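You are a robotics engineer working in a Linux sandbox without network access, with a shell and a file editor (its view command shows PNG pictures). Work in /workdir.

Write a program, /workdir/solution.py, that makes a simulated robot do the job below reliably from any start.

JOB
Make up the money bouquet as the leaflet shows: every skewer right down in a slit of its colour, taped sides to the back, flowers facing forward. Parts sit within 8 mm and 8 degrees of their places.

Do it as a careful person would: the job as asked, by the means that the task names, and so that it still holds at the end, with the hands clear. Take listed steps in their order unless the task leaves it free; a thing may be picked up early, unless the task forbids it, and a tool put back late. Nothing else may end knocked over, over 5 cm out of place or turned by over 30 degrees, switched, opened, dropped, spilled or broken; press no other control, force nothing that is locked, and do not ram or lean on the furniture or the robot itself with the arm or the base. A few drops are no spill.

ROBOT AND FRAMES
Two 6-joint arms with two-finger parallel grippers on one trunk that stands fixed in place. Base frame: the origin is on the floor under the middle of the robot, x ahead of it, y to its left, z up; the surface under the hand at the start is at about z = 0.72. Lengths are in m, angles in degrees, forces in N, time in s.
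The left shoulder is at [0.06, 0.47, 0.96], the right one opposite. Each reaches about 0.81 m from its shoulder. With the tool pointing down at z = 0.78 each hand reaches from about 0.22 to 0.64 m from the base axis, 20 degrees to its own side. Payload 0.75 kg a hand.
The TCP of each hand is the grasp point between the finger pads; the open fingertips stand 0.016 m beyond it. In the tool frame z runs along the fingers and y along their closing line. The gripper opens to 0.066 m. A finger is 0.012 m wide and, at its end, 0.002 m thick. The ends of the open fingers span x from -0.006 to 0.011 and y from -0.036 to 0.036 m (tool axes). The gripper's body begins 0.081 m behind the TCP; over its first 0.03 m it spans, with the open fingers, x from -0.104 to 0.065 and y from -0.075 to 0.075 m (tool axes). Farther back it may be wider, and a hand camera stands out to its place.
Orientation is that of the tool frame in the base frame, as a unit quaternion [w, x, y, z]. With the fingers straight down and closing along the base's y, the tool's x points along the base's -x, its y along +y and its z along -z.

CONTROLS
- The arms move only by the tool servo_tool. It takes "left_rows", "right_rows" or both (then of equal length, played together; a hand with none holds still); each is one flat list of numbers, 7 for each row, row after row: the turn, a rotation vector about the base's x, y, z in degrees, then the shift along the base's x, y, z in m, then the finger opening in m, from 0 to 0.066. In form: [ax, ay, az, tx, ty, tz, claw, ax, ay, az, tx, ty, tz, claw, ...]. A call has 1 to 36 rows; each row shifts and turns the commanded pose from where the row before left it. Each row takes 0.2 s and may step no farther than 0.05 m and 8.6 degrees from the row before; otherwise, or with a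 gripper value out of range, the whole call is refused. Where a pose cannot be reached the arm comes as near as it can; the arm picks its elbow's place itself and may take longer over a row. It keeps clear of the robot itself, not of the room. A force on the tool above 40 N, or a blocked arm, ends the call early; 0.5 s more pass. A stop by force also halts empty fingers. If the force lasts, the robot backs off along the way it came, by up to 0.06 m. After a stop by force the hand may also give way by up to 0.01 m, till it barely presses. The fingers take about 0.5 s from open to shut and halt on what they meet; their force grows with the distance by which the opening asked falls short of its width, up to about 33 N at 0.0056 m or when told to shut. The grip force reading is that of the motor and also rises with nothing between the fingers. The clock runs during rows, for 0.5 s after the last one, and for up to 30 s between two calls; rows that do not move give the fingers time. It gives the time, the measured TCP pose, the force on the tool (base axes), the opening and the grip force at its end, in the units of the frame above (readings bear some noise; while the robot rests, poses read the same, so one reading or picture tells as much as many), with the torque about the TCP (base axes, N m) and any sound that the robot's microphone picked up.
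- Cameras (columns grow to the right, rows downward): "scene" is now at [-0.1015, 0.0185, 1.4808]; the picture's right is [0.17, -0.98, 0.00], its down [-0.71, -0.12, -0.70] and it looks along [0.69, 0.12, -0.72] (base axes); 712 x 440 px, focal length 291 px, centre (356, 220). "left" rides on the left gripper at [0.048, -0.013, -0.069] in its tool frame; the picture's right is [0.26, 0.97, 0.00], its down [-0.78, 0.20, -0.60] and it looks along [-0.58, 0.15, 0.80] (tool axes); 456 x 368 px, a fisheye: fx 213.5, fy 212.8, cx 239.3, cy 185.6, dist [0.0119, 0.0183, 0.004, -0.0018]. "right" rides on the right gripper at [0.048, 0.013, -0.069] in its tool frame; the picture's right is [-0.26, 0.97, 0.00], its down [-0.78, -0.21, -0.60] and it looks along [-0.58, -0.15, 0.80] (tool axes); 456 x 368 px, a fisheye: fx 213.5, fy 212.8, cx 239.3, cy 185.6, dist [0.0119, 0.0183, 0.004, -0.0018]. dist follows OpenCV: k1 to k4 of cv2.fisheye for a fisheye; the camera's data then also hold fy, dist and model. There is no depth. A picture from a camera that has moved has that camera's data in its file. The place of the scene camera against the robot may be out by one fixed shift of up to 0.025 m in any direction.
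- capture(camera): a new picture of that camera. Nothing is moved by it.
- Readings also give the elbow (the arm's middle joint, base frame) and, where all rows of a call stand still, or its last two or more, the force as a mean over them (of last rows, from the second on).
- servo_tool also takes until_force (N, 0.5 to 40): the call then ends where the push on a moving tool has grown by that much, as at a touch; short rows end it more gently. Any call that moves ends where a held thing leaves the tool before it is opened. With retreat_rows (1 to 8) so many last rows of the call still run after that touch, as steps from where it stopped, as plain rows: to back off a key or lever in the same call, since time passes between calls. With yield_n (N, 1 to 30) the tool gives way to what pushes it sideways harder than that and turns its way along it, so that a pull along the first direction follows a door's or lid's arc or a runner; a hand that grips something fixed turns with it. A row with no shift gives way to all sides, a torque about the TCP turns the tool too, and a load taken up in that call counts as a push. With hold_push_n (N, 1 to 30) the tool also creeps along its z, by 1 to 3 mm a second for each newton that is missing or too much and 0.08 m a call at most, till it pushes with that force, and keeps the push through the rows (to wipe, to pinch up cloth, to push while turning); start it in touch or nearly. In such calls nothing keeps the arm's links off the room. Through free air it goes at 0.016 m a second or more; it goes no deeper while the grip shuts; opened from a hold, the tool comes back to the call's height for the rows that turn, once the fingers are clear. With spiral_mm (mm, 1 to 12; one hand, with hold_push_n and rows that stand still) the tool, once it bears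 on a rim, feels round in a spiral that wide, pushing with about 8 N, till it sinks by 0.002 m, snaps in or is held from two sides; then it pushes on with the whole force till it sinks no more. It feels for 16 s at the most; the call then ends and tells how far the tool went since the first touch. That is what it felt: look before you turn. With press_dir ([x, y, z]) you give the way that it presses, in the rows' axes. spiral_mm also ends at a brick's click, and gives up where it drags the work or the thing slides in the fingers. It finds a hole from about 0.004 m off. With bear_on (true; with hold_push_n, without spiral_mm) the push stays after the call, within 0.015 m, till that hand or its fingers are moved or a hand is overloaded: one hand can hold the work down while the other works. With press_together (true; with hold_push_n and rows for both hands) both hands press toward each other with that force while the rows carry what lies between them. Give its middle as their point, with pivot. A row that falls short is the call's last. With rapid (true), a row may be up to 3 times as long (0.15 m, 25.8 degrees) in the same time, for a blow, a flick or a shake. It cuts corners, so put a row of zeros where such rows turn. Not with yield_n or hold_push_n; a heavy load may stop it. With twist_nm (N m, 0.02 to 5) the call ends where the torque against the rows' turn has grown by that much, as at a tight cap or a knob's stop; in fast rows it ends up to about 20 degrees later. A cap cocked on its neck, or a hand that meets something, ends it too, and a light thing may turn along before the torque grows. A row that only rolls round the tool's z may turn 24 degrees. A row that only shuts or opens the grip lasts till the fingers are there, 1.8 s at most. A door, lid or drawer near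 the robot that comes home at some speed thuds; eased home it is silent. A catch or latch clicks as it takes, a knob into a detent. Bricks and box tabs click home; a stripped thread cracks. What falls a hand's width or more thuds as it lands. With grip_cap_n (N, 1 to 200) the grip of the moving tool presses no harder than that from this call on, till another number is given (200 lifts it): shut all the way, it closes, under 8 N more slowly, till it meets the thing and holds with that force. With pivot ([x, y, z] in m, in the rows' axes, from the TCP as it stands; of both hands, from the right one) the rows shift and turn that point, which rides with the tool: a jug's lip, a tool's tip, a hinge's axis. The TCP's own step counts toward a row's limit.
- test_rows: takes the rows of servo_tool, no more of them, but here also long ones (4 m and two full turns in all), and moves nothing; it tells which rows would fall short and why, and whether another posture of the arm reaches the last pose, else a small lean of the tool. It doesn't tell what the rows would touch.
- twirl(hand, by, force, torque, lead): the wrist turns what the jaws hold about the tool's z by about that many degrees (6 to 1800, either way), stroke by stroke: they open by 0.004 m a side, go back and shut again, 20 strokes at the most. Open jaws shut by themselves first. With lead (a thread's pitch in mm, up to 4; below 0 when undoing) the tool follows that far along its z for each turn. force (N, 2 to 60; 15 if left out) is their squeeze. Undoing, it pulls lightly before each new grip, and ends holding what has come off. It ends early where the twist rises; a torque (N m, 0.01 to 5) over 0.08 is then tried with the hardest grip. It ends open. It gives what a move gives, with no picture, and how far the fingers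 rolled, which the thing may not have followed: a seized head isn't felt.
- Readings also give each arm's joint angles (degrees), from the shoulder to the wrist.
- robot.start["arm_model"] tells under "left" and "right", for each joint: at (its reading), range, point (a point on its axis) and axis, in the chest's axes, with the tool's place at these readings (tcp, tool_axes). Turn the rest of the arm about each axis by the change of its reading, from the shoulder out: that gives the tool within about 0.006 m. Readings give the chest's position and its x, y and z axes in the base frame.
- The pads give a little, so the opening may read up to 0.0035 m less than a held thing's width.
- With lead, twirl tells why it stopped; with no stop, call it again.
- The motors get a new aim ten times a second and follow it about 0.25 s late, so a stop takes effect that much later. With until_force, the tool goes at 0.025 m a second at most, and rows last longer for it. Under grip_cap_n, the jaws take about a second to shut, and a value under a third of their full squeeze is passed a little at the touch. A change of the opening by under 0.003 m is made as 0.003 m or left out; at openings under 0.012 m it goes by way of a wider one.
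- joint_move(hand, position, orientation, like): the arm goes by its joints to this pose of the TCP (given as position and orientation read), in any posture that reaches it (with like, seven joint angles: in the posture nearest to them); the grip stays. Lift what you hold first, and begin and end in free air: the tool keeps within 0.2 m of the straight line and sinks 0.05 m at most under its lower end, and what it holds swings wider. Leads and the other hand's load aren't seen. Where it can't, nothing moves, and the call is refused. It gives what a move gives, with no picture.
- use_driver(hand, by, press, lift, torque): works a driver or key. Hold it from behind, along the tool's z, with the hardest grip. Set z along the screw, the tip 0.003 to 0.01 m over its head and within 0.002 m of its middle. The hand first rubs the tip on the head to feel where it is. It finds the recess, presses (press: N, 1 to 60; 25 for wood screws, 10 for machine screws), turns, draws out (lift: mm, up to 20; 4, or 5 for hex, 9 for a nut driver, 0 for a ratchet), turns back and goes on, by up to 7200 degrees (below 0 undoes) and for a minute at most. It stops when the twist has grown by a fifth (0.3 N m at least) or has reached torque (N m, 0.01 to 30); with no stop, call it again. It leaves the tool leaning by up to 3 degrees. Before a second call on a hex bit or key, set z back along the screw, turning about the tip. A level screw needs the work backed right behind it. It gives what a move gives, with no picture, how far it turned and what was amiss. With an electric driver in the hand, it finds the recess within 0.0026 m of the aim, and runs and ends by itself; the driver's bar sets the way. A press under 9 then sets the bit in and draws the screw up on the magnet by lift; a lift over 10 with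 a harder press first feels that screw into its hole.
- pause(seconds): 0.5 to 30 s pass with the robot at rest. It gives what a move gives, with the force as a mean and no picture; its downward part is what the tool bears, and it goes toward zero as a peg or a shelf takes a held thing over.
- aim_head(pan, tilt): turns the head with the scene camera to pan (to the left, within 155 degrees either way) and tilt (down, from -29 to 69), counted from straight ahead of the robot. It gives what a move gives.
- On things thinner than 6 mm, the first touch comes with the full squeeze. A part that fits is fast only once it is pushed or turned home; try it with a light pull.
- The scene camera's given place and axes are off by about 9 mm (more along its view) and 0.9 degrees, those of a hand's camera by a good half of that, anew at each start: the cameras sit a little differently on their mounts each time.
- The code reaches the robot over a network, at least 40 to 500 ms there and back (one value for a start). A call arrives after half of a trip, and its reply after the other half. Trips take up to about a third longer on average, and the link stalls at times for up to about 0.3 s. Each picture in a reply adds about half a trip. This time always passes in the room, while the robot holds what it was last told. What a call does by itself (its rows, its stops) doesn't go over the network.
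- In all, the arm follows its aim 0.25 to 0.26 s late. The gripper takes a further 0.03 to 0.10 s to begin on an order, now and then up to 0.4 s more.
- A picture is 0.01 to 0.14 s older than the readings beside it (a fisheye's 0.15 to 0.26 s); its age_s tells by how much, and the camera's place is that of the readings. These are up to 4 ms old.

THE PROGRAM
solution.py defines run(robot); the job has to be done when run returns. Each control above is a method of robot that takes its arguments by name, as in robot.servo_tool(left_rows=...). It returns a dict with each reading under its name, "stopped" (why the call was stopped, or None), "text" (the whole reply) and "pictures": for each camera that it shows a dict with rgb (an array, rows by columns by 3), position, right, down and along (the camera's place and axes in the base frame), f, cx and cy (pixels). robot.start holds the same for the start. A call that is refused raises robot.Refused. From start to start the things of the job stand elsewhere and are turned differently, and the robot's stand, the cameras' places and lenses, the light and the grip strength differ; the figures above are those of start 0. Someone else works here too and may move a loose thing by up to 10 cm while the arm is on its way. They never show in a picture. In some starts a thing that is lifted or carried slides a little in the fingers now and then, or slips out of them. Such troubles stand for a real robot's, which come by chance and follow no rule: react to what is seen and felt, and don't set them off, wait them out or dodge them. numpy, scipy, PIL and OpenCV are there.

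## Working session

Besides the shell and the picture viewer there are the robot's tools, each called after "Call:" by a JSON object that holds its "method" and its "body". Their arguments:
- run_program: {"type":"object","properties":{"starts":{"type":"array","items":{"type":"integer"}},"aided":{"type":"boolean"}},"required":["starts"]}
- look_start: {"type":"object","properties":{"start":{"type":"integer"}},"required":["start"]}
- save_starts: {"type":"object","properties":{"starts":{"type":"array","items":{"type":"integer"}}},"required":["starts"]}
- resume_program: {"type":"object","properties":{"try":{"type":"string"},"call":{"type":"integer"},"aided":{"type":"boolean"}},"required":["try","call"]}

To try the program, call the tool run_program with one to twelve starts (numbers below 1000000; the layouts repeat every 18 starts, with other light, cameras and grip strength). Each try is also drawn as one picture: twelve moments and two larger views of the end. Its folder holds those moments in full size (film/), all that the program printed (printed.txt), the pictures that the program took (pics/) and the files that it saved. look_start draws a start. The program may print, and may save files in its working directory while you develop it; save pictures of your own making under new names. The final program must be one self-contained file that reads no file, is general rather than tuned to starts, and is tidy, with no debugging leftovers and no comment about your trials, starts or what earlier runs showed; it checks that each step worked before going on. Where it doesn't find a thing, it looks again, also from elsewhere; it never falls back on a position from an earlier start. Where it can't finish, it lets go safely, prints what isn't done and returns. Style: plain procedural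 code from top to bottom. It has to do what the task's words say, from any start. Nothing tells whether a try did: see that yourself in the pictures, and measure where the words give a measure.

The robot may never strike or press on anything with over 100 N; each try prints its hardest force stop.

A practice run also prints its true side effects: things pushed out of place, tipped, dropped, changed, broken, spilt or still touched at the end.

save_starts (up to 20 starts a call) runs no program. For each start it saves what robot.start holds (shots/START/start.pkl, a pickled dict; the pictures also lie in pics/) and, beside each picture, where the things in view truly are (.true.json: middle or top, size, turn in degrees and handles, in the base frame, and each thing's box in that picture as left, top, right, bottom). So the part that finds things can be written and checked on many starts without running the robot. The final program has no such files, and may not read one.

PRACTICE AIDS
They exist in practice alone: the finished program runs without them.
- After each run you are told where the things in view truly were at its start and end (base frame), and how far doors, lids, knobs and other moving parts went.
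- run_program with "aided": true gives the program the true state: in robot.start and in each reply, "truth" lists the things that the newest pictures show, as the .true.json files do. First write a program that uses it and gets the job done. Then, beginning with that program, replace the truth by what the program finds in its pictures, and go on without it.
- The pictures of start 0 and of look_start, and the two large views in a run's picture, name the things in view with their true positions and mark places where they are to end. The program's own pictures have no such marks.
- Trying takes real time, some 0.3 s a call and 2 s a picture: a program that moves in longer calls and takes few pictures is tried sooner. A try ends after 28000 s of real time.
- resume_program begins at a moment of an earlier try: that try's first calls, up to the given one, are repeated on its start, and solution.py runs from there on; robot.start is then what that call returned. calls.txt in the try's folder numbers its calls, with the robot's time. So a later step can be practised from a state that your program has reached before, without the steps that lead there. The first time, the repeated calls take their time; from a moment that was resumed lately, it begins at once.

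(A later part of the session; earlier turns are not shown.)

```bash
cd /workdir; cat src/g_stick.py src/h_find.py
```

```text
# ---------------------------------------------------------------- measuring a skewer

def chroma(pic, colours):
    """Red over green and green over blue, as logarithms, with the camera's colour cast taken out."""
    whites = W['whites'].get(pic['name'])
    level = np.log(colours / (np.median(whites, 0) if whites else 1) + 8)
    return level[..., 0] - level[..., 1], level[..., 1] - level[..., 2]


def like_stick(pic, colours, kind):
    """How much colours are like a bamboo skewer's, or a daisy's stem's (0 to 1)."""
    a, b = chroma(pic, colours)
    if 'daisy' in kind:
        return np.exp(-((a + 0.24) / 0.17) ** 2 - ((b - 0.58) / 0.3) ** 2)
    return np.exp(-((a - 0.21) / 0.17) ** 2 - ((b - a - 0.32) / 0.2) ** 2)


def ridge(like, half, flank):
    """By how much a stripe of this half width (in columns) stands out from both its flanks."""
    u = np.arange(-int(half + flank) - 1, int(half + flank) + 2)
    inner = np.clip(half + 0.5 - abs(u), 0, 1)
    outer = np.clip(half + flank + 0.5 - abs(u), 0, 1) - inner
    mean = [ndimage.correlate1d(like, w / w.sum(), axis=-1, mode='nearest') for w in (inner, outer * (u < 0), outer * (u > 0))]
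    return mean[0] - np.maximum(mean[1], mean[2])


def stick_end(like, s, near, reach, sign):
    """Where, within reach of near, the stick's colour begins (sign 1) or ends (-1) along the line; None if unclear."""
    inside, outside = [np.mean([np.roll(like, -way * k) for k in range(1, count)], 0) for way, count in ((sign, 14), (-sign, 8))]
    step = np.where(abs(s - near) < reach, inside - outside, 0)
    best = step.argmax()
    return s[best] if step[best] > 0.3 and outside[best] < 0.4 * inside[best] else None


def other_sticks(T):
    """Points along the bare skewers of all parts but the one at pose T."""
    lines = [apply(pose_of(part), np.arange(part['sunk'], KINDS[part['kind']][2], 0.001)[:, None] * UP)
             for part in W['parts'] if norm(pose_of(part)[:3, 3] - T[:3, 3]) > 0.014]
    return np.vstack(lines + [(0, 0, -10)])


def find_stick(pic, T, kind, span, reach, swing):
    """Find a skewer near where pose T puts it, up to reach aside and swing (radians) askew.

    span is the stretch of it that may be in view. Gives rays to two points of its middle line and, if that is
    seen, to its point; or None if it is not found.
    """
    eye, cell, middle = pic['camera'][:3, 3], 0.0003, np.mean(span)
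    across = unit(np.cross(T[:3, 2], apply(T, (0, 0, middle)) - eye))
    s, u = np.arange(-reach - 0.01, span[1] + 0.01, 0.0006), np.arange(-1, 1, cell)
    u = u[abs(u) < reach + swing * np.ptp(span) / 2 + 0.007]

    def point(s, u):
        return T[:3, 3] + np.multiply.outer(s, T[:3, 2]) + np.multiply.outer(u, across)

    pixel = norm(point(middle, 0) - eye) / pic['f']
    half = max(abs(across @ T[:3, :2]) @ STICK_HALF, pixel)
    colours = sample(pic['image'], project(pic, point(*np.meshgrid(s, u, indexing='ij'))))
    like = like_stick(pic, colours, kind)
    if half < 2 * pixel:
        # A thin stick is blurred with what is behind it.
        crisp = np.maximum(2.2 * colours - 1.2 * ndimage.gaussian_filter1d(colours, 1.5 * pixel / cell, axis=1), 0)
        like = np.maximum(like, like_stick(pic, ndimage.gaussian_filter1d(crisp, 2, axis=0), kind))
    # Where other skewers stand behind it, neither its line nor its point can be told.
    normal, others = np.cross(across, T[:3, 2]), other_sticks(T) - eye
    depth = (others @ normal) / ((T[:3, 3] - eye) @ normal)
    others = (others / np.maximum(depth, 0.01)[:, None] + eye - T[:3, 3]) @ np.c_[T[:3, 2], across]
    apart = cKDTree(others).query(np.stack(np.meshgrid(s, u, indexing='ij'), -1), distance_upper_bound=0.012)[0]
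    apart = np.float32(np.minimum(apart, 0.012))
    stripes = np.float32(np.maximum(ridge(like, half / cell, max(0.002, 2 * pixel) / cell), 0) * (apart > 0.002))
    rows, best = (s > span[0]) & (s < span[1]), (0, 0, 0)
    for slope in np.arange(-swing, swing + 1e-9, 0.005):
        columns = np.arange(len(u)) + (slope * (s[rows] - middle) / cell)[:, None]
        score = sample(stripes, np.stack(np.broadcast_arrays(columns, np.flatnonzero(rows)[:, None]), -1)).mean(0)
        score *= (abs(u) < reach) * (1 - 0.3 * (u / reach) ** 2) * (1 - 0.2 * (slope / swing) ** 2)
        best = max(best, (score.max(), u[score.argmax()], slope))
    line = best[1] + best[2] * (s - middle)
    path = np.stack([(line - u[0]) / cell, np.arange(len(s))], -1)
    strength = sample(stripes, path) * rows
    if (strength > 0.15).sum() * 0.0006 < min(0.008 + reach, 0.016, 0.5 * np.ptp(span)):
        return None
    marks = list(np.interp((0.12, 0.88), np.cumsum(strength) / strength.sum(), s))
    end = stick_end(sample(np.float32(like), path), s, 0, reach + 0.002, 1)
    if end is not None and span[0] < 0.01 and sample(apart, path)[abs(s - end - 0.001) < 0.004].min() > 2 * half:
        marks.append(end)
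    return [unit(point(at, np.interp(at, s, line)) - eye) for at in marks]


def laid_flat(kind, T):
    """The pose nearest to T in which a part lies flat on the table."""
    x, z, half = UP * np.sign(T[2, 0]), unit(T[:3, 2] * (1, 1, 0)), KINDS[kind][2] / 2
    height = W['plate'][2, 3] - TABLE_DROP + (KINDS[kind][4] - STICK_HALF[0] if x[2] > 0 else STICK_HALF[0])
    return frame(np.c_[x, np.cross(z, x), z], np.r_[apply(T, UP * half)[:2], height] - half * z)


def lies_flat(kind, T):
    return abs(T[2, 2]) < 0.03 and abs(T[2, 3] - laid_flat(kind, T)[2, 3]) < 0.004


def fit_stick(kind, T, sightings, shift, swing):
    """The pose near T that agrees best with sightings (eye, rays), its uncertainty across and along, the rays that fit."""
    pivot, doubt = frame(p=(0, 0, KINDS[kind][2] / 2)), np.repeat([swing, shift], [2, 3])
    seen = [(eye, way, k == 2) for eye, ways in sightings for k, way in enumerate(ways)]
    if lies_flat(kind, T):
        doubt[1:3] = 0.01, 0.0015

    def posed(x):
        return T @ pivot @ nudge([x[0], x[1], 0, *x[2:]]) @ inverse(pivot)

    def misfit(x):
        P, misses = inverse(posed(x)), list(x / doubt)
        for eye, way, is_point in seen:
            eye, way = apply(P, eye), P[:3, :3] @ way
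            flat, error = norm(way[:2]), 0.0002 + 0.0015 * norm(eye - pivot[:3, 3])
            if is_point:
                misses.append((eye[2] - way[2] * (eye[:2] @ way[:2]) / flat ** 2 - 0.0008) * flat / 1.5 / error)
            else:
                misses.append((eye[0] * way[1] - eye[1] * way[0]) / flat / error)
        return np.array(misses)

    while True:
        fit = least_squares(misfit, np.zeros(5), x_scale=[0.02, 0.02, 0.001, 0.001, 0.001], loss='soft_l1', f_scale=1.5)
        if abs(fit.fun[5:]).max(initial=0) < 3.5:
            break
        del seen[abs(fit.fun[5:]).argmax()]
    spread = np.linalg.inv(fit.jac.T @ fit.jac + 1e-6 * np.eye(5))
    return posed(fit.x), np.sqrt(np.linalg.eigvalsh(spread[2:4, 2:4])[-1]), np.sqrt(spread[4, 4]), len(seen)


def bare_span(part):
    """The stretch of a part's skewer that is neither in a slit nor behind the body."""
    return part['sunk'] + 0.005, KINDS[part['kind']][2] - (0.02 if 'daisy' in part['kind'] else 0.002)


def stick_targets(part):
    low, high = bare_span(part)
    return apply(pose_of(part), [(0, 0, s) for s in np.linspace(low - 0.003, min(high, low + 0.05), 6)])


def view_stick(part, hand, earlier, by_plate):
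    """Take a picture of a part's skewer, from another side than the earlier ones (places of the eye)."""
    T, targets = pose_of(part), stick_targets(part)
    centre, others = targets[1], other_sticks(T)[::5]
    sides = [unit(np.cross(T[:3, 2], eye - centre)) for eye in earlier]

    def rate(q, eye):
        way = unit(eye - centre)
        side, backdrop = np.cross(T[:3, 2], way), norm(np.cross(others - centre, way)).min()
        return (0.8 * effort(hand, q) + 6 * norm(eye - centre) + 3 * max(0.7 - side @ side, 0) + max(0.6 - 60 * backdrop, 0)
                + 2.5 * max([(unit(side) @ other) ** 2 for other in sides], default=0) + 4 * by_plate * max(0.45 - way[2], 0))

    sight = surroundings(hand, without=part, extra=part_boxes(part['kind'], T)[1:])
    targets = np.vstack([targets, targets[:2]] + [plate_targets()[1::2]] * by_plate)
    return look(hand, targets, around(centre, 0.11, 0.26), rate, sight)


def in_view(part, hand):
    """Whether a hand's camera, as it stands, has a good view of a part's skewer."""
    targets = stick_targets(part)
    sight = surroundings(hand, without=part, extra=part_boxes(part['kind'], pose_of(part))[1:])
    return norm(targets[0] - tool(hand)[:3, 3]) < 0.22 and in_sight(hand, joints(hand), targets, sight).mean() > 0.6


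def examine(part, hand, shift, swing, by_plate=False, fine=0.001):
    """Measure a part's pose with a hand's camera, and the holder's if it helps; False if it is not where expected."""
    guess, eyes, sightings, hits, missed = pose_of(part), [], [], 0, 0
    at_rest = [h for h in (part['hand'], hand) if h and (h != hand or in_view(part, hand))]
    for name in at_rest + [None] * 4:
        pic = picture(name) if name else view_stick(part, hand, eyes, by_plate)
        if pic is None:
            break
        if by_plate:
            set_by_plate(pic)
        ways = find_stick(pic, guess, part['kind'], bare_span(part), 3 * shift, 3 * swing)
        if ways or pic['name'] == hand:
            eyes.append(pic['camera'][:3, 3])
        if pic['name'] == hand:
            hits, missed = hits + bool(ways), missed + (not ways)
        if ways:
            sightings.append((pic['camera'][:3, 3], ways))
            T, across, along, _ = fit_stick(part['kind'], guess, sightings, shift, swing)
            if hits and across < fine and (along < 0.0021 or part['sunk']):
                missed = 0
                break
        if missed > 2:
            break
    if hits and hits >= missed:
        set_pose(part, T)
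    return bool(hits and hits >= missed)


def glance(part, hand):
    """Correct a part's pose by one picture from where a hand stands; False if the skewer is not where expected."""
    pic, T = picture(hand), pose_of(part)
    ways = find_stick(pic, T, part['kind'], bare_span(part), 0.006, 0.06)
    if ways:
        set_pose(part, fit_stick(part['kind'], T, [(pic['camera'][:3, 3], ways)], 0.0015, 0.025)[0])
    return bool(ways)


def body_begins(pic, kind, T):
    """Where along the skewer, seen from the front, the body begins; None if that is not seen."""
    body, thickness = KINDS[kind][2], KINDS[kind][4]
    s = np.arange(body - 0.045, body + 0.065, 0.0006)
    if 'daisy' in kind:
        head = apply(T, np.stack(np.broadcast_arrays(-thickness / 2, np.linspace(-0.016, 0.016, 9), s[:, None]), -1))
        like = like_tint(pic, sample(pic['image'], project(pic, head)), TINTS[kind]).mean(1)
        like = ndimage.uniform_filter1d(np.minimum(like, like.max() / 2), 68)
        return s[like > 0.97 * like.max()].mean() - 0.02 if like.max() > 0.05 else None
    line = apply(T, np.stack(np.broadcast_arrays(-STICK_HALF[0], np.array([-0.001, 0, 0.001]), s[:, None]), -1))
    like = like_stick(pic, sample(pic['image'], project(pic, line)), kind).mean(1)
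    for at in s[(s > body - 0.03) & (s < body + 0.025)][::4]:
        end = stick_end(like, s, at, 0.0035, -1)
        if end is not None and abs(end - at) < 0.0025:
            eye = apply(inverse(T), pic['camera'][:3, 3])
            return end - (eye[2] - end) / eye[0] * (thickness / 2 - 2 * STICK_HALF[0])
    return None


def depth_in(pic, part):
    """How deep a picture from the front shows a part to stand in its slit; None if it does not show it there."""
    kind, S = part['kind'], slit_frame(part['slit'])
    set_by_plate(pic)
    T = raised(S, -part['sunk'])
    ways = find_stick(pic, T, kind, bare_span(part), 0.005, 0.12)
    if not ways:
        return None
    T = fit_stick(kind, T, [(pic['camera'][:3, 3], ways)], 0.003, 0.05)[0]
    begin = body_begins(pic, kind, T)
    if begin is None:
        return None
    T = raised(T, begin - KINDS[kind][2])
    if not runs_into(part['slit'], T) or body_match(kind, T, [pic]) < 0.06:
        return None
    part['pose'] = T
    return -apply(inverse(S), T[:3, 3])[2]


def runs_into(slit, T):
    """Whether a skewer at pose T is in line with a slit."""
    T = inverse(slit_frame(slit)) @ T
    return (abs(T[:2, 3] - T[:2, 2] * T[2, 3] / T[2, 2]) < (0.004, 0.0045)).all() and T[2, 2] > np.cos(np.radians(9))


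def seen_depth(part, hand, earlier):
    """Look from the front, away from earlier places of the eye, how deep a part stands in its slit."""
    kind, T = part['kind'], part['pose']
    body, tinted = KINDS[kind][2], TINTS[kind][4]
    targets = apply(T, [(-KINDS[kind][4] * (s > body), 0, s)
                        for s in (body - 0.018, body - 0.01, body - 0.003, body + 0.004, tinted + 0.01, tinted + 0.03)])

    def rate(q, eye):
        way = unit(eye - targets[2]) @ T[:3, :3]
        return (0.8 * effort(hand, q) + 6 * norm(eye - targets[2]) + 3 * (1 + way[0]) + 4 * (way[2] - 0.1) ** 2
                + sum(max(1 - norm(eye - other) / 0.06, 0) for other in earlier))

    eyes = targets[2] + unit(RANDOM.normal(size=(350, 3)) * 0.4 - T[:3, 0]) * RANDOM.uniform(0.12, 0.24, (350, 1))
    pic = look(hand, np.vstack([targets, targets, plate_targets()[1::2]]), eyes, rate, surroundings(hand, without=part))
    if pic is None:
        return None
    earlier.append(pic['camera'][:3, 3])
    return depth_in(pic, part)


def set_by_plate(pic):
    """Take a camera's pose from the plate in its picture, where that is well seen."""
    sighting = sight_plate(pic)
    if sighting:
        pic['camera'] = W['plate'] @ sighting[0]
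    return sighting


def set_pose(part, T):
    if part['hand']:
        part['hold'] = inverse(tool(part['hand'])) @ T
    part['pose'] = T


# ---------------------------------------------------------------- finding the parts

# Each kind's telling colour (see chroma), its spread, and the stretch of the part that shows it.
TINTS = {'note': (0.22, -0.08, 0.15, 0.15, 0.13, 0.2), 'wafers': (0.12, 1.7, 0.17, 0.8, 0.1, 0.18),
         'crackers': (-0.04, 0.27, 0.2, 0.09, 0.126, 0.163), 'sweet': (0.25, -0.37, 0.14, 0.14, 0.12, 0.145),
         'owl': (-0.08, -0.36, 0.13, 0.14, 0.095, 0.115), 'greeting': (-0.47, -0.33, 0.2, 0.14, 0.085, 0.125),
         'red daisy': (1.05, -0.08, 0.35, 0.22, 0.08, 0.12), 'orange daisy': (0.43, 0.9, 0.16, 0.33, 0.08, 0.12)}
WOOD = (0.34, 0.33, 0.16, 0.14)


def like_tint(pic, colours, tint):
    a, b = chroma(pic, colours)
    return np.float32(np.exp(-((a - tint[0]) / tint[2]) ** 2 - ((b - tint[1]) / tint[3]) ** 2))


def in_frame(pic, points):
    """Which points lie in the picture, and not behind the camera's own fingers."""
    pixels, (rows, columns) = project(pic, points), pic['image'].shape[:2]
    ahead = unit(points - pic['camera'][:3, 3]) @ pic['camera'][:3, 2] > 0.5
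    inside = (pixels > 0).all(-1) & (pixels < (columns - 1, rows - 1)).all(-1)
    return ahead & inside & (sample(pic['open'], pixels) > 0.5)


def table_grid(cell, height, half_width=0.36):
    return apply(W['plate'], level_grid(0.28, half_width, cell) + (0, 0, height))


def wood_map(pictures, grid):
    """How surely a wooden rack stands at the points of a grid at the racks' height."""
    wood, seen = 0, 0.1
    for pic in pictures:
        way, like = grid - pic['camera'][:3, 3], like_tint(pic, pic['image'], WOOD)
        low = grid + UP * (RACK_DROP - TABLE_DROP + 0.003)
        weight = in_frame(pic, grid) * in_frame(pic, low) * np.maximum(-unit(way)[..., 2], 0) * (0.3 / norm(way)) ** 2
        wood = wood + weight * (np.minimum(sample(like, project(pic, grid)), sample(like, project(pic, low))) > 0.15)
        seen = seen + weight
    return wood / seen


def stick_votes(pic, grid):
    """How clearly a picture shows an upright skewer at each point of a grid, and from which way it sees it."""
    like = np.float32(like_stick(pic, pic['image'], 'note'))
    stripes = np.maximum(cv2.GaussianBlur(like, (0, 0), 1.2) - cv2.GaussianBlur(like, (0, 0), 5), 0)
    votes = np.mean([np.minimum(sample(stripes, project(pic, grid + UP * z)) / 0.12, 1) for z in (0.008, 0.017, 0.026)], 0)
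    way = grid - pic['camera'][:3, 3]
    return votes ** 2 * norm(way[..., :2]) / norm(way) * (way @ pic['camera'][:3, 2] > 0), unit(way[..., :2])


def crossing(votes, ways):
    """How strongly votes come from more than one direction."""
    xx, yy, xy = [(votes * ways[..., i] * ways[..., j]).sum(0) for i, j in ((0, 0), (1, 1), (0, 1))]
    return (xx + yy) / 2 - np.hypot((xx - yy) / 2, xy)


def body_match(kind, T, pictures, either_side=False):
    """How well the pictures show a kind's colour where a part at pose T would have it."""
    y, z = np.meshgrid(np.linspace(-0.42, 0.42, 9) * KINDS[kind][3], np.linspace(*TINTS[kind][4:], 9))
    points, shares = apply(T, np.stack([0 * y + STICK_HALF[0] - KINDS[kind][4] / 2, y, z], -1)), [(0, 0.25)]
    for pic in pictures:
        way, seen = points[4, 4] - pic['camera'][:3, 3], in_frame(pic, points)
        facing = abs(unit(way) @ T[:3, 0]) if either_side or kind == 'note' else unit(way) @ T[:3, 0]
        if facing > 0.15 and seen.mean() > 0.3:
            like = like_tint(pic, sample(pic['image'], project(pic, points[seen])), TINTS[kind])
            shares.append((like.mean(), facing * seen.mean() * 0.3 / norm(way)))
    return np.average([share for share, _ in shares], weights=[weight for _, weight in shares])


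def standing_parts(pictures, kinds, taken=()):
    """Kinds and poses of the parts that are seen to stand in the racks, away from places that are taken."""
    grid = table_grid(0.002, -RACK_DROP)
    wood = ndimage.grey_closing(wood_map(pictures, grid[::2, ::2]), 7).repeat(2, 0).repeat(2, 1)[:grid.shape[0], :grid.shape[1]]
    votes, ways = map(np.array, zip(*[stick_votes(pic, grid[wood > 0.15]) for pic in pictures]))
    strength = np.zeros(wood.shape)
    strength[wood > 0.15] = crossing(votes, ways)
    peaks = ((strength == ndimage.maximum_filter(strength, 11)) & (strength > 0.05))[wood > 0.15]
    spots, votes, ways = grid[wood > 0.15][peaks], votes[:, peaks], ways[:, peaks]
    poses = [frame(W['plate'][:3, :3], spot - UP * RACK_DEPTH) for spot in spots]
    match = {kind: np.sqrt([body_match(kind, T, pictures) for T in poses]) for kind in KINDS if 'daisy' not in kind}
    match = {kind: match[kind] - 0.4 * np.max([match[other] for other in match if other != kind], 0) for kind in match}
    kinds, taken, found = list(kinds), list(taken), []
    while kinds and poses:
        for spot in taken:
            votes = votes * (norm((spots - spot)[:, :2]) > 0.04)
        score = np.array([match[kind] for kind in kinds]) * np.clip(crossing(votes, ways) / 0.8, 0, 1) ** 0.3
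        row, best = np.unravel_index(score.argmax(), score.shape)
        if score[row, best] < 0.09:
            break
        found.append((kinds.pop(row), poses[best]))
        taken.append(spots[best])
        aside = ((spots - spots[best])[:, :2] @ ((0, 1), (-1, 0)) @ ways[:, best].T).T
        votes = votes * np.where(abs(aside) < 0.007, 0.4, 1)
    return found


def rack_boxes(pictures, spots):
    """Boxes for the wooden racks in which skewers stand at these places: each grows as long as it meets wood."""
    cell = 0.004
    grid = table_grid(cell, -RACK_DROP)
    wood, flat, boxes = wood_map(pictures, grid), apply(inverse(W['plate']), grid)[..., :2], []
    spots = apply(inverse(W['plate']), np.reshape(spots, (-1, 3)))[:, :2]
    for own in [spots[spots[:, 1] * side > 0] for side in (-1, 1)]:
        if len(own):
            ends = np.array([own.min(0) - 0.012, own.max(0) + 0.012])
            for _, end, axis in product(range(60), (0, 1), (0, 1)):
                strip, step = ends.copy(), (2 * end - 1) * cell
                strip[:, axis] = sorted((ends[end, axis], ends[end, axis] + step))
                inside = ((flat > strip[0]) & (flat <= strip[1])).all(-1)
                if inside.any() and wood[inside].mean() > 0.25:
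                    ends[end, axis] += step
            boxes.append(box(W['plate'], (*ends[0] - 0.002, -0.1), (*ends[1] + 0.002, -RACK_DROP)))
    return boxes


def colour_spots(pictures, kind):
    """Places low over the table where views from several sides show a kind's colour, best first."""
    grid = np.concatenate([table_grid(0.008, z, 0.44).reshape(-1, 3) for z in np.arange(0.008 - TABLE_DROP, 0.03, 0.012)])
    crossing = np.zeros((len(grid), 3, 3))
    for pic in pictures:
        like, way = like_tint(pic, pic['image'], TINTS[kind]), grid - pic['camera'][:3, 3]
        pixels = project(pic, grid)
        size = np.clip(np.log2(0.008 * pic['f'] / norm(way)), 1, 4)
        votes = sum(sample(cv2.GaussianBlur(like, (0, 0), 2 ** k), pixels) * np.maximum(1 - abs(size - k), 0) for k in (1, 2, 3, 4))
        hit = (votes > 0.08) & (way @ pic['camera'][:3, 2] > 0)
        crossing[hit] += votes[hit, None, None] * (np.eye(3) - unit(way[hit])[:, :, None] * unit(way[hit])[:, None])
    score, spots = np.linalg.eigvalsh(crossing)[:, 0], []
    known = [box(W['plate'], (-0.03, -0.05, -0.01), (0.04, 0.05, 0))] + [part_boxes(part['kind'], pose_of(part))[1] for part in W['parts']]
    score[distance(grid, obstacles(known)) < 0.012] = 0
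    while len(spots) < 6 and score.max() > 0.015:
        spots.append((grid[score.argmax()], score.max()))
        score[norm(grid - spots[-1][0]) < 0.05] = 0
    return spots


def stick_match(pictures, kind, poses):
    """How well the best few pictures show a bare skewer where each of some poses would have it."""
    line = poses[:, None, :3, 3] + poses[:, None, :3, 2] * np.linspace(0.004, KINDS[kind][2] - 0.01, 12)[:, None]
    scores = []
    for pic in pictures:
        if ('stripes', kind) not in pic:
            like = np.float32(like_stick(pic, pic['image'], kind))
            pic['stripes', kind] = cv2.dilate(cv2.GaussianBlur(like, (0, 0), 1.5) - cv2.GaussianBlur(like, (0, 0), 9), np.ones((5, 5)))
        scores.append((np.clip(sample(pic['stripes', kind], project(pic, line)), 0, 0.3) * in_frame(pic, line)).mean(1))
    return np.sort(scores, 0)[-3:].mean(0)


def lying_pose(pictures, kind, centre):
    """How well a skewer is seen to run out from a body at centre, and the part's pose, taped side up, that fits best."""
    reach, poses = np.mean(TINTS[kind][4:]), []
    for heading, pitch, height in product(range(0, 360, 3), range(-24, 25, 8), (-0.006, 0.006)):
        T = frame(spin(2, heading) @ spin(1, pitch - 90), centre + UP * height) @ frame(p=(0, 0, -reach))
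        if T[2, 3] > W['plate'][2, 3] - TABLE_DROP - 0.008:
            poses.append(T)
    poses = np.array(poses)
    score = stick_match(pictures, kind, poses) * (1 - 0.3 * abs(poses[:, 2, 2]))
    return score.max(), poses[score.argmax()]


def loose_parts(pictures, kind):
    """Where a part of this kind may lie: how surely it is seen and its pose, best first."""
    options = []
    for spot, strength in colour_spots(pictures, kind) if len(pictures) > 1 else []:
        quality, T = lying_pose(pictures, kind, spot)
        options.append((min(strength / 0.15, 1) ** 0.5 * quality, T))
    return sorted(options, key=first, reverse=True)


def taped_side_seen(pictures, kind, T):
    """How clearly the skewer is seen to run on over the body of a lying part."""
    y, z = np.meshgrid(np.linspace(-0.006, 0.006, 9), KINDS[kind][2] + np.linspace(0.007, 0.018, 6))
    points = apply(T, np.stack([0 * y, y, z], -1))
    return np.median([like_stick(pic, sample(pic['image'], project(pic, points)), kind).mean(0).max()
                      for pic in pictures if in_frame(pic, points).all()] or [0])


def hand_for(spot):
    return 'left' if apply(inverse(W['plate']), spot)[1] > 0 else 'right'


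def views_of(spot, hand, count, near=0.16, far=0.3, spread=0.04, without=None):
    """Pictures of the surroundings of a spot from different sides."""
    pictures, targets = [], spot + spread * np.array([(0, 0, 0), (1, 0, 0), (-1, 0, 0), (0, 1, 0), (0, -1, 0)])
    for _ in range(count):
        earlier = [unit(pic['camera'][:3, 3] - spot) for pic in pictures]
        pic = look(hand, targets, around(spot, near, far),
                   lambda q, eye: (0.6 * effort(hand, q) + 4 * norm(eye - spot)
                                   + 4 * max([unit(eye - spot) @ way - 0.6 for way in earlier] + [0])),
                   surroundings(hand, without=without))
        pictures += [pic] if pic else []
    return pictures


def settle_pose(pictures, kind, T):
    """A lying part's pose, refined on its skewer and with the right side up; None if the pictures do not bear it out."""
    span = bare_span({'kind': kind, 'sunk': 0})
    for reach, swing in ((0.014, 0.3), (0.005, 0.08)):
        sightings = [(pic['camera'][:3, 3], find_stick(pic, T, kind, span, reach, swing)) for pic in pictures]
        sightings = [(eye, ways) for eye, ways in sightings if ways]
        if len(sightings) < 2:
            return None
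        T, _, _, agreeing = fit_stick(kind, T, sightings, reach / 2, swing / 2)
    if body_match(kind, T, pictures, True) < 0.12 * ('daisy' in kind):
        return None
    T = T if taped_side_seen(pictures, kind, T) > 0.25 else T @ frame(spin(2, 180))
    flat, _, _, count = fit_stick(kind, laid_flat(kind, T), sightings, 0.01, 0.1)
    return flat if count >= agreeing and lies_flat(kind, flat) and abs(flat[2, 3] - T[2, 3]) < 0.02 else T


def look_closer(kind, T):
    """Look at a lying part from near by; it is noted if it is really there."""
    spot = apply(T, (0, 0, 0.07)) + UP * 0.01
    park(OTHER[hand_for(spot)])
    pictures = views_of(spot, hand_for(spot), 3, 0.15, 0.28, 0.035)
    for guess in [T] + [guess for quality, guess in loose_parts(pictures, kind)[:1] if quality > 0.08]:
        T = settle_pose(pictures, kind, guess)
        if T is not None:
            add_part(kind, T, 0)
            return True
    return False


def missing_kinds():
    kinds = ['note'] * 4 + list(KINDS)
    for part in W['parts']:
        kinds.remove(part['kind'])
    return kinds


def note_standing(pictures):
    kinds = [kind for kind in missing_kinds() if 'daisy' not in kind]
    for kind, T in standing_parts(pictures, kinds, [part['pose'][:3, 3] for part in W['parts']]):
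        add_part(kind, T, RACK_DEPTH)


NOOKS = [(-0.15, 0.1), (0.17, 0.17), (0.02, 0.15), (0.17, 0.29), (-0.1, 0.28), (0.03, 0.28)]


def search(kind, pictures):
    """Find a part of this kind: in the pictures given, else by looking into one nook of the table after another."""
    nooks = [apply(W['plate'], (x, side * y, 0.02 - TABLE_DROP)) for side in (-1, 1) for x, y in NOOKS]
    if kind in W['last_seen']:
        last = np.r_[W['last_seen'][kind][:2], W['plate'][2, 3] - 0.02]
        nooks = [last, last] + sorted(nooks, key=lambda spot: norm(spot - last))
    count, pictures, tried = missing_kinds().count(kind), list(pictures), []
    for spot in [None] + nooks:
        if spot is not None:
            park(OTHER[hand_for(spot)])
            pictures += views_of(spot, hand_for(spot), 2, 0.2, 0.35, 0.05)
        if pictures and 'daisy' not in kind:
            note_standing(pictures)
        if missing_kinds().count(kind) < count:
            return
        for quality, T in loose_parts(pictures, kind)[:2]:
            if quality > 0.1 and sum(norm(apply(T, (0, 0, 0.1)) - place) < 0.03 for place in tried) < 2:
                tried.append(apply(T, (0, 0, 0.1)))
                if look_closer(kind, T):
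                    return
    raise Trouble('the %s is nowhere to be seen' % kind)


def survey(pictures):
    """Find the racks and all the parts."""
    pictures += survey_pictures()
    note_standing(pictures)
    beside = [box(W['plate'], (-0.25, 0.37, -0.1), (0.3, 1, 0.06))]
    W['racks'] = rack_boxes(pictures, [part['pose'][:3, 3] for part in W['parts']]) + beside
    for kind in missing_kinds():
        try:
            if kind in missing_kinds():
                search(kind, pictures)
        except Trouble as trouble:
            print(trouble)


def find_in_hand(part):
    """Look for a held part that may have swung or slid in the fingers; False if it is not there."""
    hand, pinch = part['hand'], frame(p=(0, 0, 0.007))
    pictures = [picture(hand)] + views_of(apply(tool(hand), pinch[:3, 3]), OTHER[hand], 3, 0.22, 0.34, 0.05, part)
    holds = [pinch @ frame(spin(1, angle)) @ inverse(pinch) @ raised(part['hold'], slide)
             for angle in range(-180, 180, 2) for slide in (0, -0.015, 0.015)]
    poses = tool(hand) @ np.array(holds)
    score = stick_match(pictures, part['kind'], poses)
    best = max(np.argsort(-score)[:40], key=lambda i: score[i] * body_match(part['kind'], poses[i], pictures, True) ** 0.25)
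    part['hold'] = holds[best]
    return score[best] > 0.04 and examine(part, OTHER[hand], 0.007, 0.05)
```

```bash
cd /workdir; cat dev/mk.sh dev/dbg.py dev/y1.py dev/sum.py dev/lg.sh dev/ed.py dev/state.py; ls runs | tail -20
```

```text
#!/bin/bash
cd /workdir; cat src/*.py dev/dbg.py "$@" > solution.py; python3 -m py_compile solution.py


# ---- development wrappers
import builtins, pickle, time, copy
np.set_printoptions(precision=1, suppress=True, linewidth=200)
LAST={}; T0=time.time(); LIMIT=1e9
LOGF=open('log.txt','w'); REC=[]
def log(*a): builtins.print(*a,file=LOGF,flush=True)
def print(*a): log('!!',*a,'t',W['reply']['time'],'pic',npic()-1,'call',LAST.get('calls'))
def npic(): return sum(r[0]=='pic' for r in REC)
class Enough(Exception): pass
_follow=follow
def follow(hand,path,step=0.03,**o):
    b=joints(hand); ok=_follow(hand,path,step,**o); r=W['reply']
    REC.append(('move',hand,b,path[-1],W['command'][hand],W['motors'][hand],W['way'][hand].copy(),W['offset'][hand].copy(),r[hand+'_force'],r[hand+'_torque'],ok))
    T=forward(hand,path[-1])
    if W.get('verbose',0) or not ok: log('  mv',hand[0],'t',r['time'],'to',T[:3,3]*1000,'err',(tool(hand)[:3,3]-T[:3,3])*1000,np.degrees(rotvec(tool(hand)[:3,:3]@T[:3,:3].T)),'F',r[hand+'_force'],'w',r[hand+'_opening'],'' if ok else 'STOP')
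    return ok
_picture=picture
def picture(name):
    p=_picture(name); p['index']=npic()
    REC.append(('pic',name,p['camera'].copy(),{h:tool(h) for h in HANDS},dict(claws={h:W['reply'][h+'_opening'] for h in HANDS},motors={h:W['motors'][h].copy() for h in HANDS},truth=LAST.get('truth'),parts=copy.deepcopy(W.get('parts')),plate=W.get('plate'),time=W['reply']['time'],call=LAST['calls'])))
    return p
def dump(): pickle.dump((REC,{k:v for k,v in W.items() if k not in('robot','reply','grasps')}),open('rec.pkl','wb'))
class Spy:
    def __init__(s,r): s.r=r; s.start=r.start; s.Refused=r.Refused
    def call(s,k,a):
        if time.time()-T0>LIMIT: raise Enough()
        try: return getattr(s.r,k)(**a)
        except s.Refused as e: log('REFUSED',k,str(e)[:300]); raise
    def __getattr__(s,k):
        def f(**a):
            r=s.call(k,a); LAST['calls']=LAST.get('calls',0)+1
            if k=='capture':
                LAST['truth']=r.get('truth')
                for t in LAST['truth'] or []:
                    if t['name'].startswith('wrapped'): LAST.setdefault('foot',t['centre'])
            if r.get('sound'): log('SOUND',r.get('time'),r['sound'],'call',LAST['calls'])
            if r.get('stopped') or any('out of reach' in x for x in r): log('STOPPED',r.get('time'),k,r.get('stopped'),[r[x] for x in r if 'out of reach' in x],'call',LAST['calls'])
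            return r
        return f
real_run=run
def run(robot):
    try: experiment(Spy(robot))
    except Enough: log('time limit')
    except Exception:
        import traceback; log(traceback.format_exc())
    finally: checkpoint('end'); dump()
NAMES={'banknote':'note','yellow w':'wafers','green cr':'crackers','purple sweet on':'sweet','black ow':'owl','blue gre':'greeting','red silk':'red daisy','orange s':'orange daisy'}
def kind_of(t): return next((v for k,v in NAMES.items() if t['name'].startswith(k) and 'carton' not in t['name']),None)
def frame_off():
    f=LAST.get('foot'); return W['plate'][:3,3]-(f[0]-0.049,f[1],0.797) if f is not None else np.zeros(3)
def middle(kind): _,L,b,w,th=KINDS[kind]; return np.array((0.0012-th/2,0,L/2))
def nearest_truth(part):
    tr=[t for t in (LAST.get('truth') or []) if kind_of(t)==part['kind']]; c=apply(pose_of(part),middle(part['kind']))
    return min(tr,key=lambda t:norm(t['centre']-c),default=None)
def vs_truth(part):
    t=nearest_truth(part); T=pose_of(part)
    if not t: return 'no truth'
    return 'true-est %s tilt %d/%.0f yaw %d'%((t['centre']+frame_off()-apply(T,middle(part['kind'])))*1000,t['tilt'],np.degrees(np.arccos(T[2,2])),t['yaw'])
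def true_in_slit(part,slit):
    t=nearest_truth(part)
    return 'TRUE %s tilt %d/%.0f'%((apply(inverse(slit_frame(slit)),t['centre']+frame_off())-middle(part['kind']))*1000,t['tilt'],np.degrees(np.arccos(slit_frame(slit)[2,2]))) if t else ''
def gname(g):
    G=g['G']; z=G[:3,2]
    if g['style']=='rim': return 'rim(%s,k%.0f,p%.0f,%s)'%('face' if z[0]>0 else 'back',np.degrees(np.arctan(G[2,1]/G[1,1])),np.degrees(np.arcsin(np.clip(np.hypot(z[1],z[2]),0,1))*-np.sign(z[2])),'u' if G[2,0]<0 else 'f')
    return '%s(s%.0f,%s%.0f,%s)'%(g['style'],g['height']*1000,'p' if g['style']!='face' else 'a',np.degrees(np.arctan2(-z[2],z[0] if g['style']!='face' else z[1])),'u' if G[2,0]<0 else 'f')
def checkpoint(tag=''):
    n=LAST.get('calls',0); REC.append(('check',n,copy.deepcopy({k:v for k,v in W.items() if k not in('robot','reply','grasps')}),copy.deepcopy(LAST.get('foot')))); log('CHECK',n,tag,'t',W['reply']['time'],'real %.0f cpu %.0f'%(time.time()-T0,time.process_time()),'pic',npic())
def wrap(name,after=None,before=None):
    f=globals()[name]
    def g(*a,**k):
        if before: before(*a,**k)
        r=f(*a,**k)
        if after: after(r,*a,**k)
        return r
    globals()[name]=g
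wrap('find_stick',lambda r,pic,T,kind,span,reach,swing: REC.append(('find',pic['index'],pic['camera'].copy(),T.copy(),kind,span,reach,swing,r)) or FITS.append('' if r else '%dx'%pic['index']))
FITS=[]
def after_fit(r,kind,T,s,*a):
    d=gap(T,r[0]); LAST['fit']='rot %s tip %s sd %.1f %.1f %s'%(np.degrees(d[:2]),d[3:]*1000,r[1]*1000,r[2]*1000,''.join(str(len(ways)) for _,ways in s))
wrap('fit_stick',after_fit)
def fresh_fit(*a,**k): FITS.clear(); LAST['fit']=''; LAST['p0']=npic()
wrap('examine',lambda r,part,hand,*a,**k: log('  examine',hand[0],r,'pic %d-%d'%(LAST['p0'],npic()-1),*filter(None,FITS),LAST['fit'],vs_truth(part)),fresh_fit)
wrap('glance',lambda r,part,hand,*a,**k: log('  glance',hand[0],r,'pic',npic()-1,LAST['fit'],vs_truth(part)),fresh_fit)
wrap('seen_depth',lambda r,part,hand,eyes: log('  depth',hand[0],r and round(r*1000,1),'pic',npic()-1,LAST['fit'],true_in_slit(part,part['slit'])),fresh_fit)
wrap('grip',lambda r,hand,o,**k: o<0.001 and not k and log('  grip',hand[0],r,W['reply'][hand+'_gripper_force']))
TIPS=[]
wrap('tip_in',lambda r,slit,part: TIPS.append(r*1000))
wrap('peck',lambda r,part,slit,aim: log('  enter',r,*[t-np.r_[aim,0]*1000 for t in TIPS],'call',LAST['calls']),lambda *a: TIPS.clear())
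wrap('gone_in',lambda r,part,slit: log('  in_mouth',r,'call',LAST['calls'],true_in_slit(part,slit) if by_body(part['grasp']) and part['sunk'] else ''))
GL=[]
wrap('glide',lambda r,hand,*a,**k: held(hand) and GL.append(pose_of(held(hand))[:3,3]))
wrap('slide',lambda r,part,mouth,goal: log('  slide to %.0f:'%(goal*1000),*['%.0f'%(apply(inverse(mouth),p)[2]*1000) for p in GL],'aside',apply(inverse(mouth),pose_of(part)[:3,3])[:2]*1000),lambda *a: GL.clear())
wrap('step_aside',None,lambda hand: log('  step_aside',hand[0],'call',LAST['calls']))
wrap('home_in',lambda r,hand,*a,**k: norm(r)>0.002 and log('  home',hand[0],r*1000))
wrap('best_pick',lambda r,part,slit,ins: log(' PICK',part['kind'],r and (r[1],round(r[0],1),' > '.join(map(gname,r[2])))))
wrap('pass_on',None,lambda part,takes: log(' PASS',part['hand'][0],gname(as_held(part)),'>',gname(takes),'call',LAST['calls']))
wrap('put_in',None,lambda part,slit: log(' PUT',part['hand'][0],gname(as_held(part)),'call',LAST['calls']))
wrap('take',None,lambda part,hand,grasp,lightly=False: lightly and log(' PRESS',hand[0],gname(grasp),'call',LAST['calls']))
wrap('find_in_hand',lambda r,part: log('  find_in_hand',r,vs_truth(part)))
wrap('loose_parts',lambda r,pics,kind: log('  loose',kind,len(pics),*['%.2f %s'%(q,(apply(T,(0,0,0.1))-W['plate'][:3,3])*1000) for q,T in r[:2]],'pic',npic()-1))
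wrap('settle_pose',lambda r,pics,kind,T: log('  settle',r is not None and ('down' if r[2,0]>0 else 'UP','tape %.2f body %.2f'%(taped_side_seen(pics,kind,r),body_match(kind,r,pics,True)),vs_truth(dict(kind=kind,hand=None,pose=r)))))
wrap('add_part',lambda r,kind,T,sunk: log('  add',kind,(T[:3,3]-W['plate'][:3,3])*1000))
wrap('survey',lambda r,p: log('racks',*[np.r_[apply(inverse(W['plate']),T[:3,3])-h,apply(inverse(W['plate']),T[:3,3])+h][[0,1,3,4]]*1000 for T,h in W['racks'][:-1]]),lambda p: log('plate',W['plate'][:3,3]*1000,'off',frame_off()*1000,len(p),'offsets',*[np.degrees(W['offset'][h]) for h in HANDS]))
wrap('fill',lambda r,slit: log('SLIT',slit,'done' if r else 'FAILED'),lambda slit: checkpoint('slit %d'%slit))
_by=by_joints
def by_joints(hand,q):
    b=joints(hand); t=W['reply']['time']; ok=_by(hand,q)
    if not ok or abs(joints(hand)-q).max()>0.04: log('  jm',hand[0],ok,'%.1fs'%(W['reply']['time']-t),np.degrees(q-b),'err',np.degrees(joints(hand)-q),W['reply']['stopped'])
    return ok
LIMIT=4200
def experiment(robot):
    real_run(robot)
    picture('scene')
"""sum.py RUN [from to]: one line per slit"""
import sys,re,glob
lo,hi=(int(sys.argv[2]),int(sys.argv[3])) if len(sys.argv)>3 else (0,99)
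for run in sorted(glob.glob(f'/workdir/runs/{sys.argv[1]}') or glob.glob(f'/workdir/runs/{sys.argv[1]}*'),key=lambda r:int(r.split('start')[-1])):
    print('==',run.split('/')[-1]); out=[]; t0=0; slit=-1
    def flush(t):
        if out and lo<=slit<=hi or out and slit<0:
            o=[]
            for x in out:
                if o and o[-1][0]==x: o[-1][1]+=1
                else: o.append([x,1])
            s=' '.join(x+('*%d'%n if n>1 else '') for x,n in o)
            print('%d (%.0fs) %s'%(slit,t-t0,s[:int(sys.argv[4]) if len(sys.argv)>4 else 420]))
    for l in open(run+'/log.txt'):
        w=l.split()
        if not w: continue
        if w[0]=='CHECK':
            t=float(w[w.index('t')+1]); flush(t); out=[]; t0=t; slit=int(w[3]) if w[2]=='slit' else 99
        elif w[0]=='PICK': m=re.search(r"'(left|right)'.*?'(\w+\(.*?\))",l); out.append('K:'+(m[1][0]+m[2] if m else 'none'))
        elif w[0]=='PASS': out.append('>'+w[4])
        elif w[0] in('PUT','PRESS'): out.append(w[0]+w[1])
        elif w[0]=='enter': out.append('E'+'-+'[w[1]=='True'])
        elif w[0]=='in_mouth': m=re.search(r'TRUE \[(.*?)\]',l); out.append('M'+'-+'[w[1]=='True']+('(%.0f)'%-float(m[1].split()[2]) if m else ''))
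        elif w[0]=='depth': m=re.search(r'TRUE \[(.*?)\]',l); out.append('D%s'%w[2]+('/%.1f'%-float(m[1].split()[2]) if m else ''))
        elif w[0]=='examine' and w[2]=='False': out.append('x')
        elif w[0]=='find_in_hand': out.append('fih'+w[1][0])
        elif w[0]=='settle' : out.append('settle'+('-' if w[1]=='False' else '+'))
        elif w[0]=='!!': out.append('!['+re.sub(r'.*slit: | t \d.*','',l.strip())[-24:]+']')
        elif w[0]=='STOPPED': m=re.search(r'(\d+)(\.\d)? N',l); out.append('STOP'+(m[1] if m else 'left' if 'left the' in l else ':'+' '.join(w[3:6])))
        elif w[0]=='SOUND': out.append('SND:'+' '.join(w[2:-2])[:30])
        elif w[0]=='SLIT' and w[2]!='done': out.append('FAILED')
        elif w[0] in('Traceback','REFUSED','time'): out.append(w[0])
#!/bin/bash
# lg.sh RUN from to : log between slits, shortened
awk -v a="slit $2 t" -v b="slit $3 t" 'index($0,"CHECK")&&index($0,b){exit} index($0,"CHECK")&&index($0,a){p=1} p' /workdir/runs/$1/log.txt | grep -v "^  jm\|^  add" | sed 's/np.float64//; s/true-est/Δ/; s/\[ */[/g; s/  */ /g; s/; the commanded pose is now the measured one//' | uniq | cut -c1-${4:-200}
def sub(f,a,b,n=1):
    f='/workdir/src/'+f if '/' not in f else f
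    s=open(f).read(); assert s.count(a)>=1,(f,a); assert n==0 or s.count(a)==1,('many',f,a); open(f,'w').write(s.replace(a,b))
def cut(f,a,b,new):
    f='/workdir/src/'+f if '/' not in f else f
    s=open(f).read(); i=s.index(a); j=s.index(b,i) if b else len(s); open(f,'w').write(s[:i]+new+s[j:])
"""state.py RUN [checkpoint index] -> dev/st.py with the embedded state"""
import sys,pickle,base64,glob,zlib
run=glob.glob(f'/workdir/runs/{sys.argv[1]}*')[0]; REC,w=pickle.load(open(run+'/rec.pkl','rb'))
if len(sys.argv)>2:
    c=[r for r in REC if r[0]=='check' and r[1]==int(sys.argv[2])][-1]; w=c[2]
else: w={k:w[k] for k in ('offset','mount_error','plate','whites','views')}
open('/workdir/dev/st.py','w').write('import base64,zlib\nSTATE=pickle.loads(zlib.decompress(base64.b64decode(%r)))\n'%base64.b64encode(zlib.compress(pickle.dumps(w))))
027_start0
027_start1
027_start2
027_start3
028_start0
028_start7
029_start0
030_start7
031_start0
031_start1
031_start10
031_start11
031_start2
031_start3
031_start4
031_start5
031_start6
031_start7
031_start8
031_start9
```

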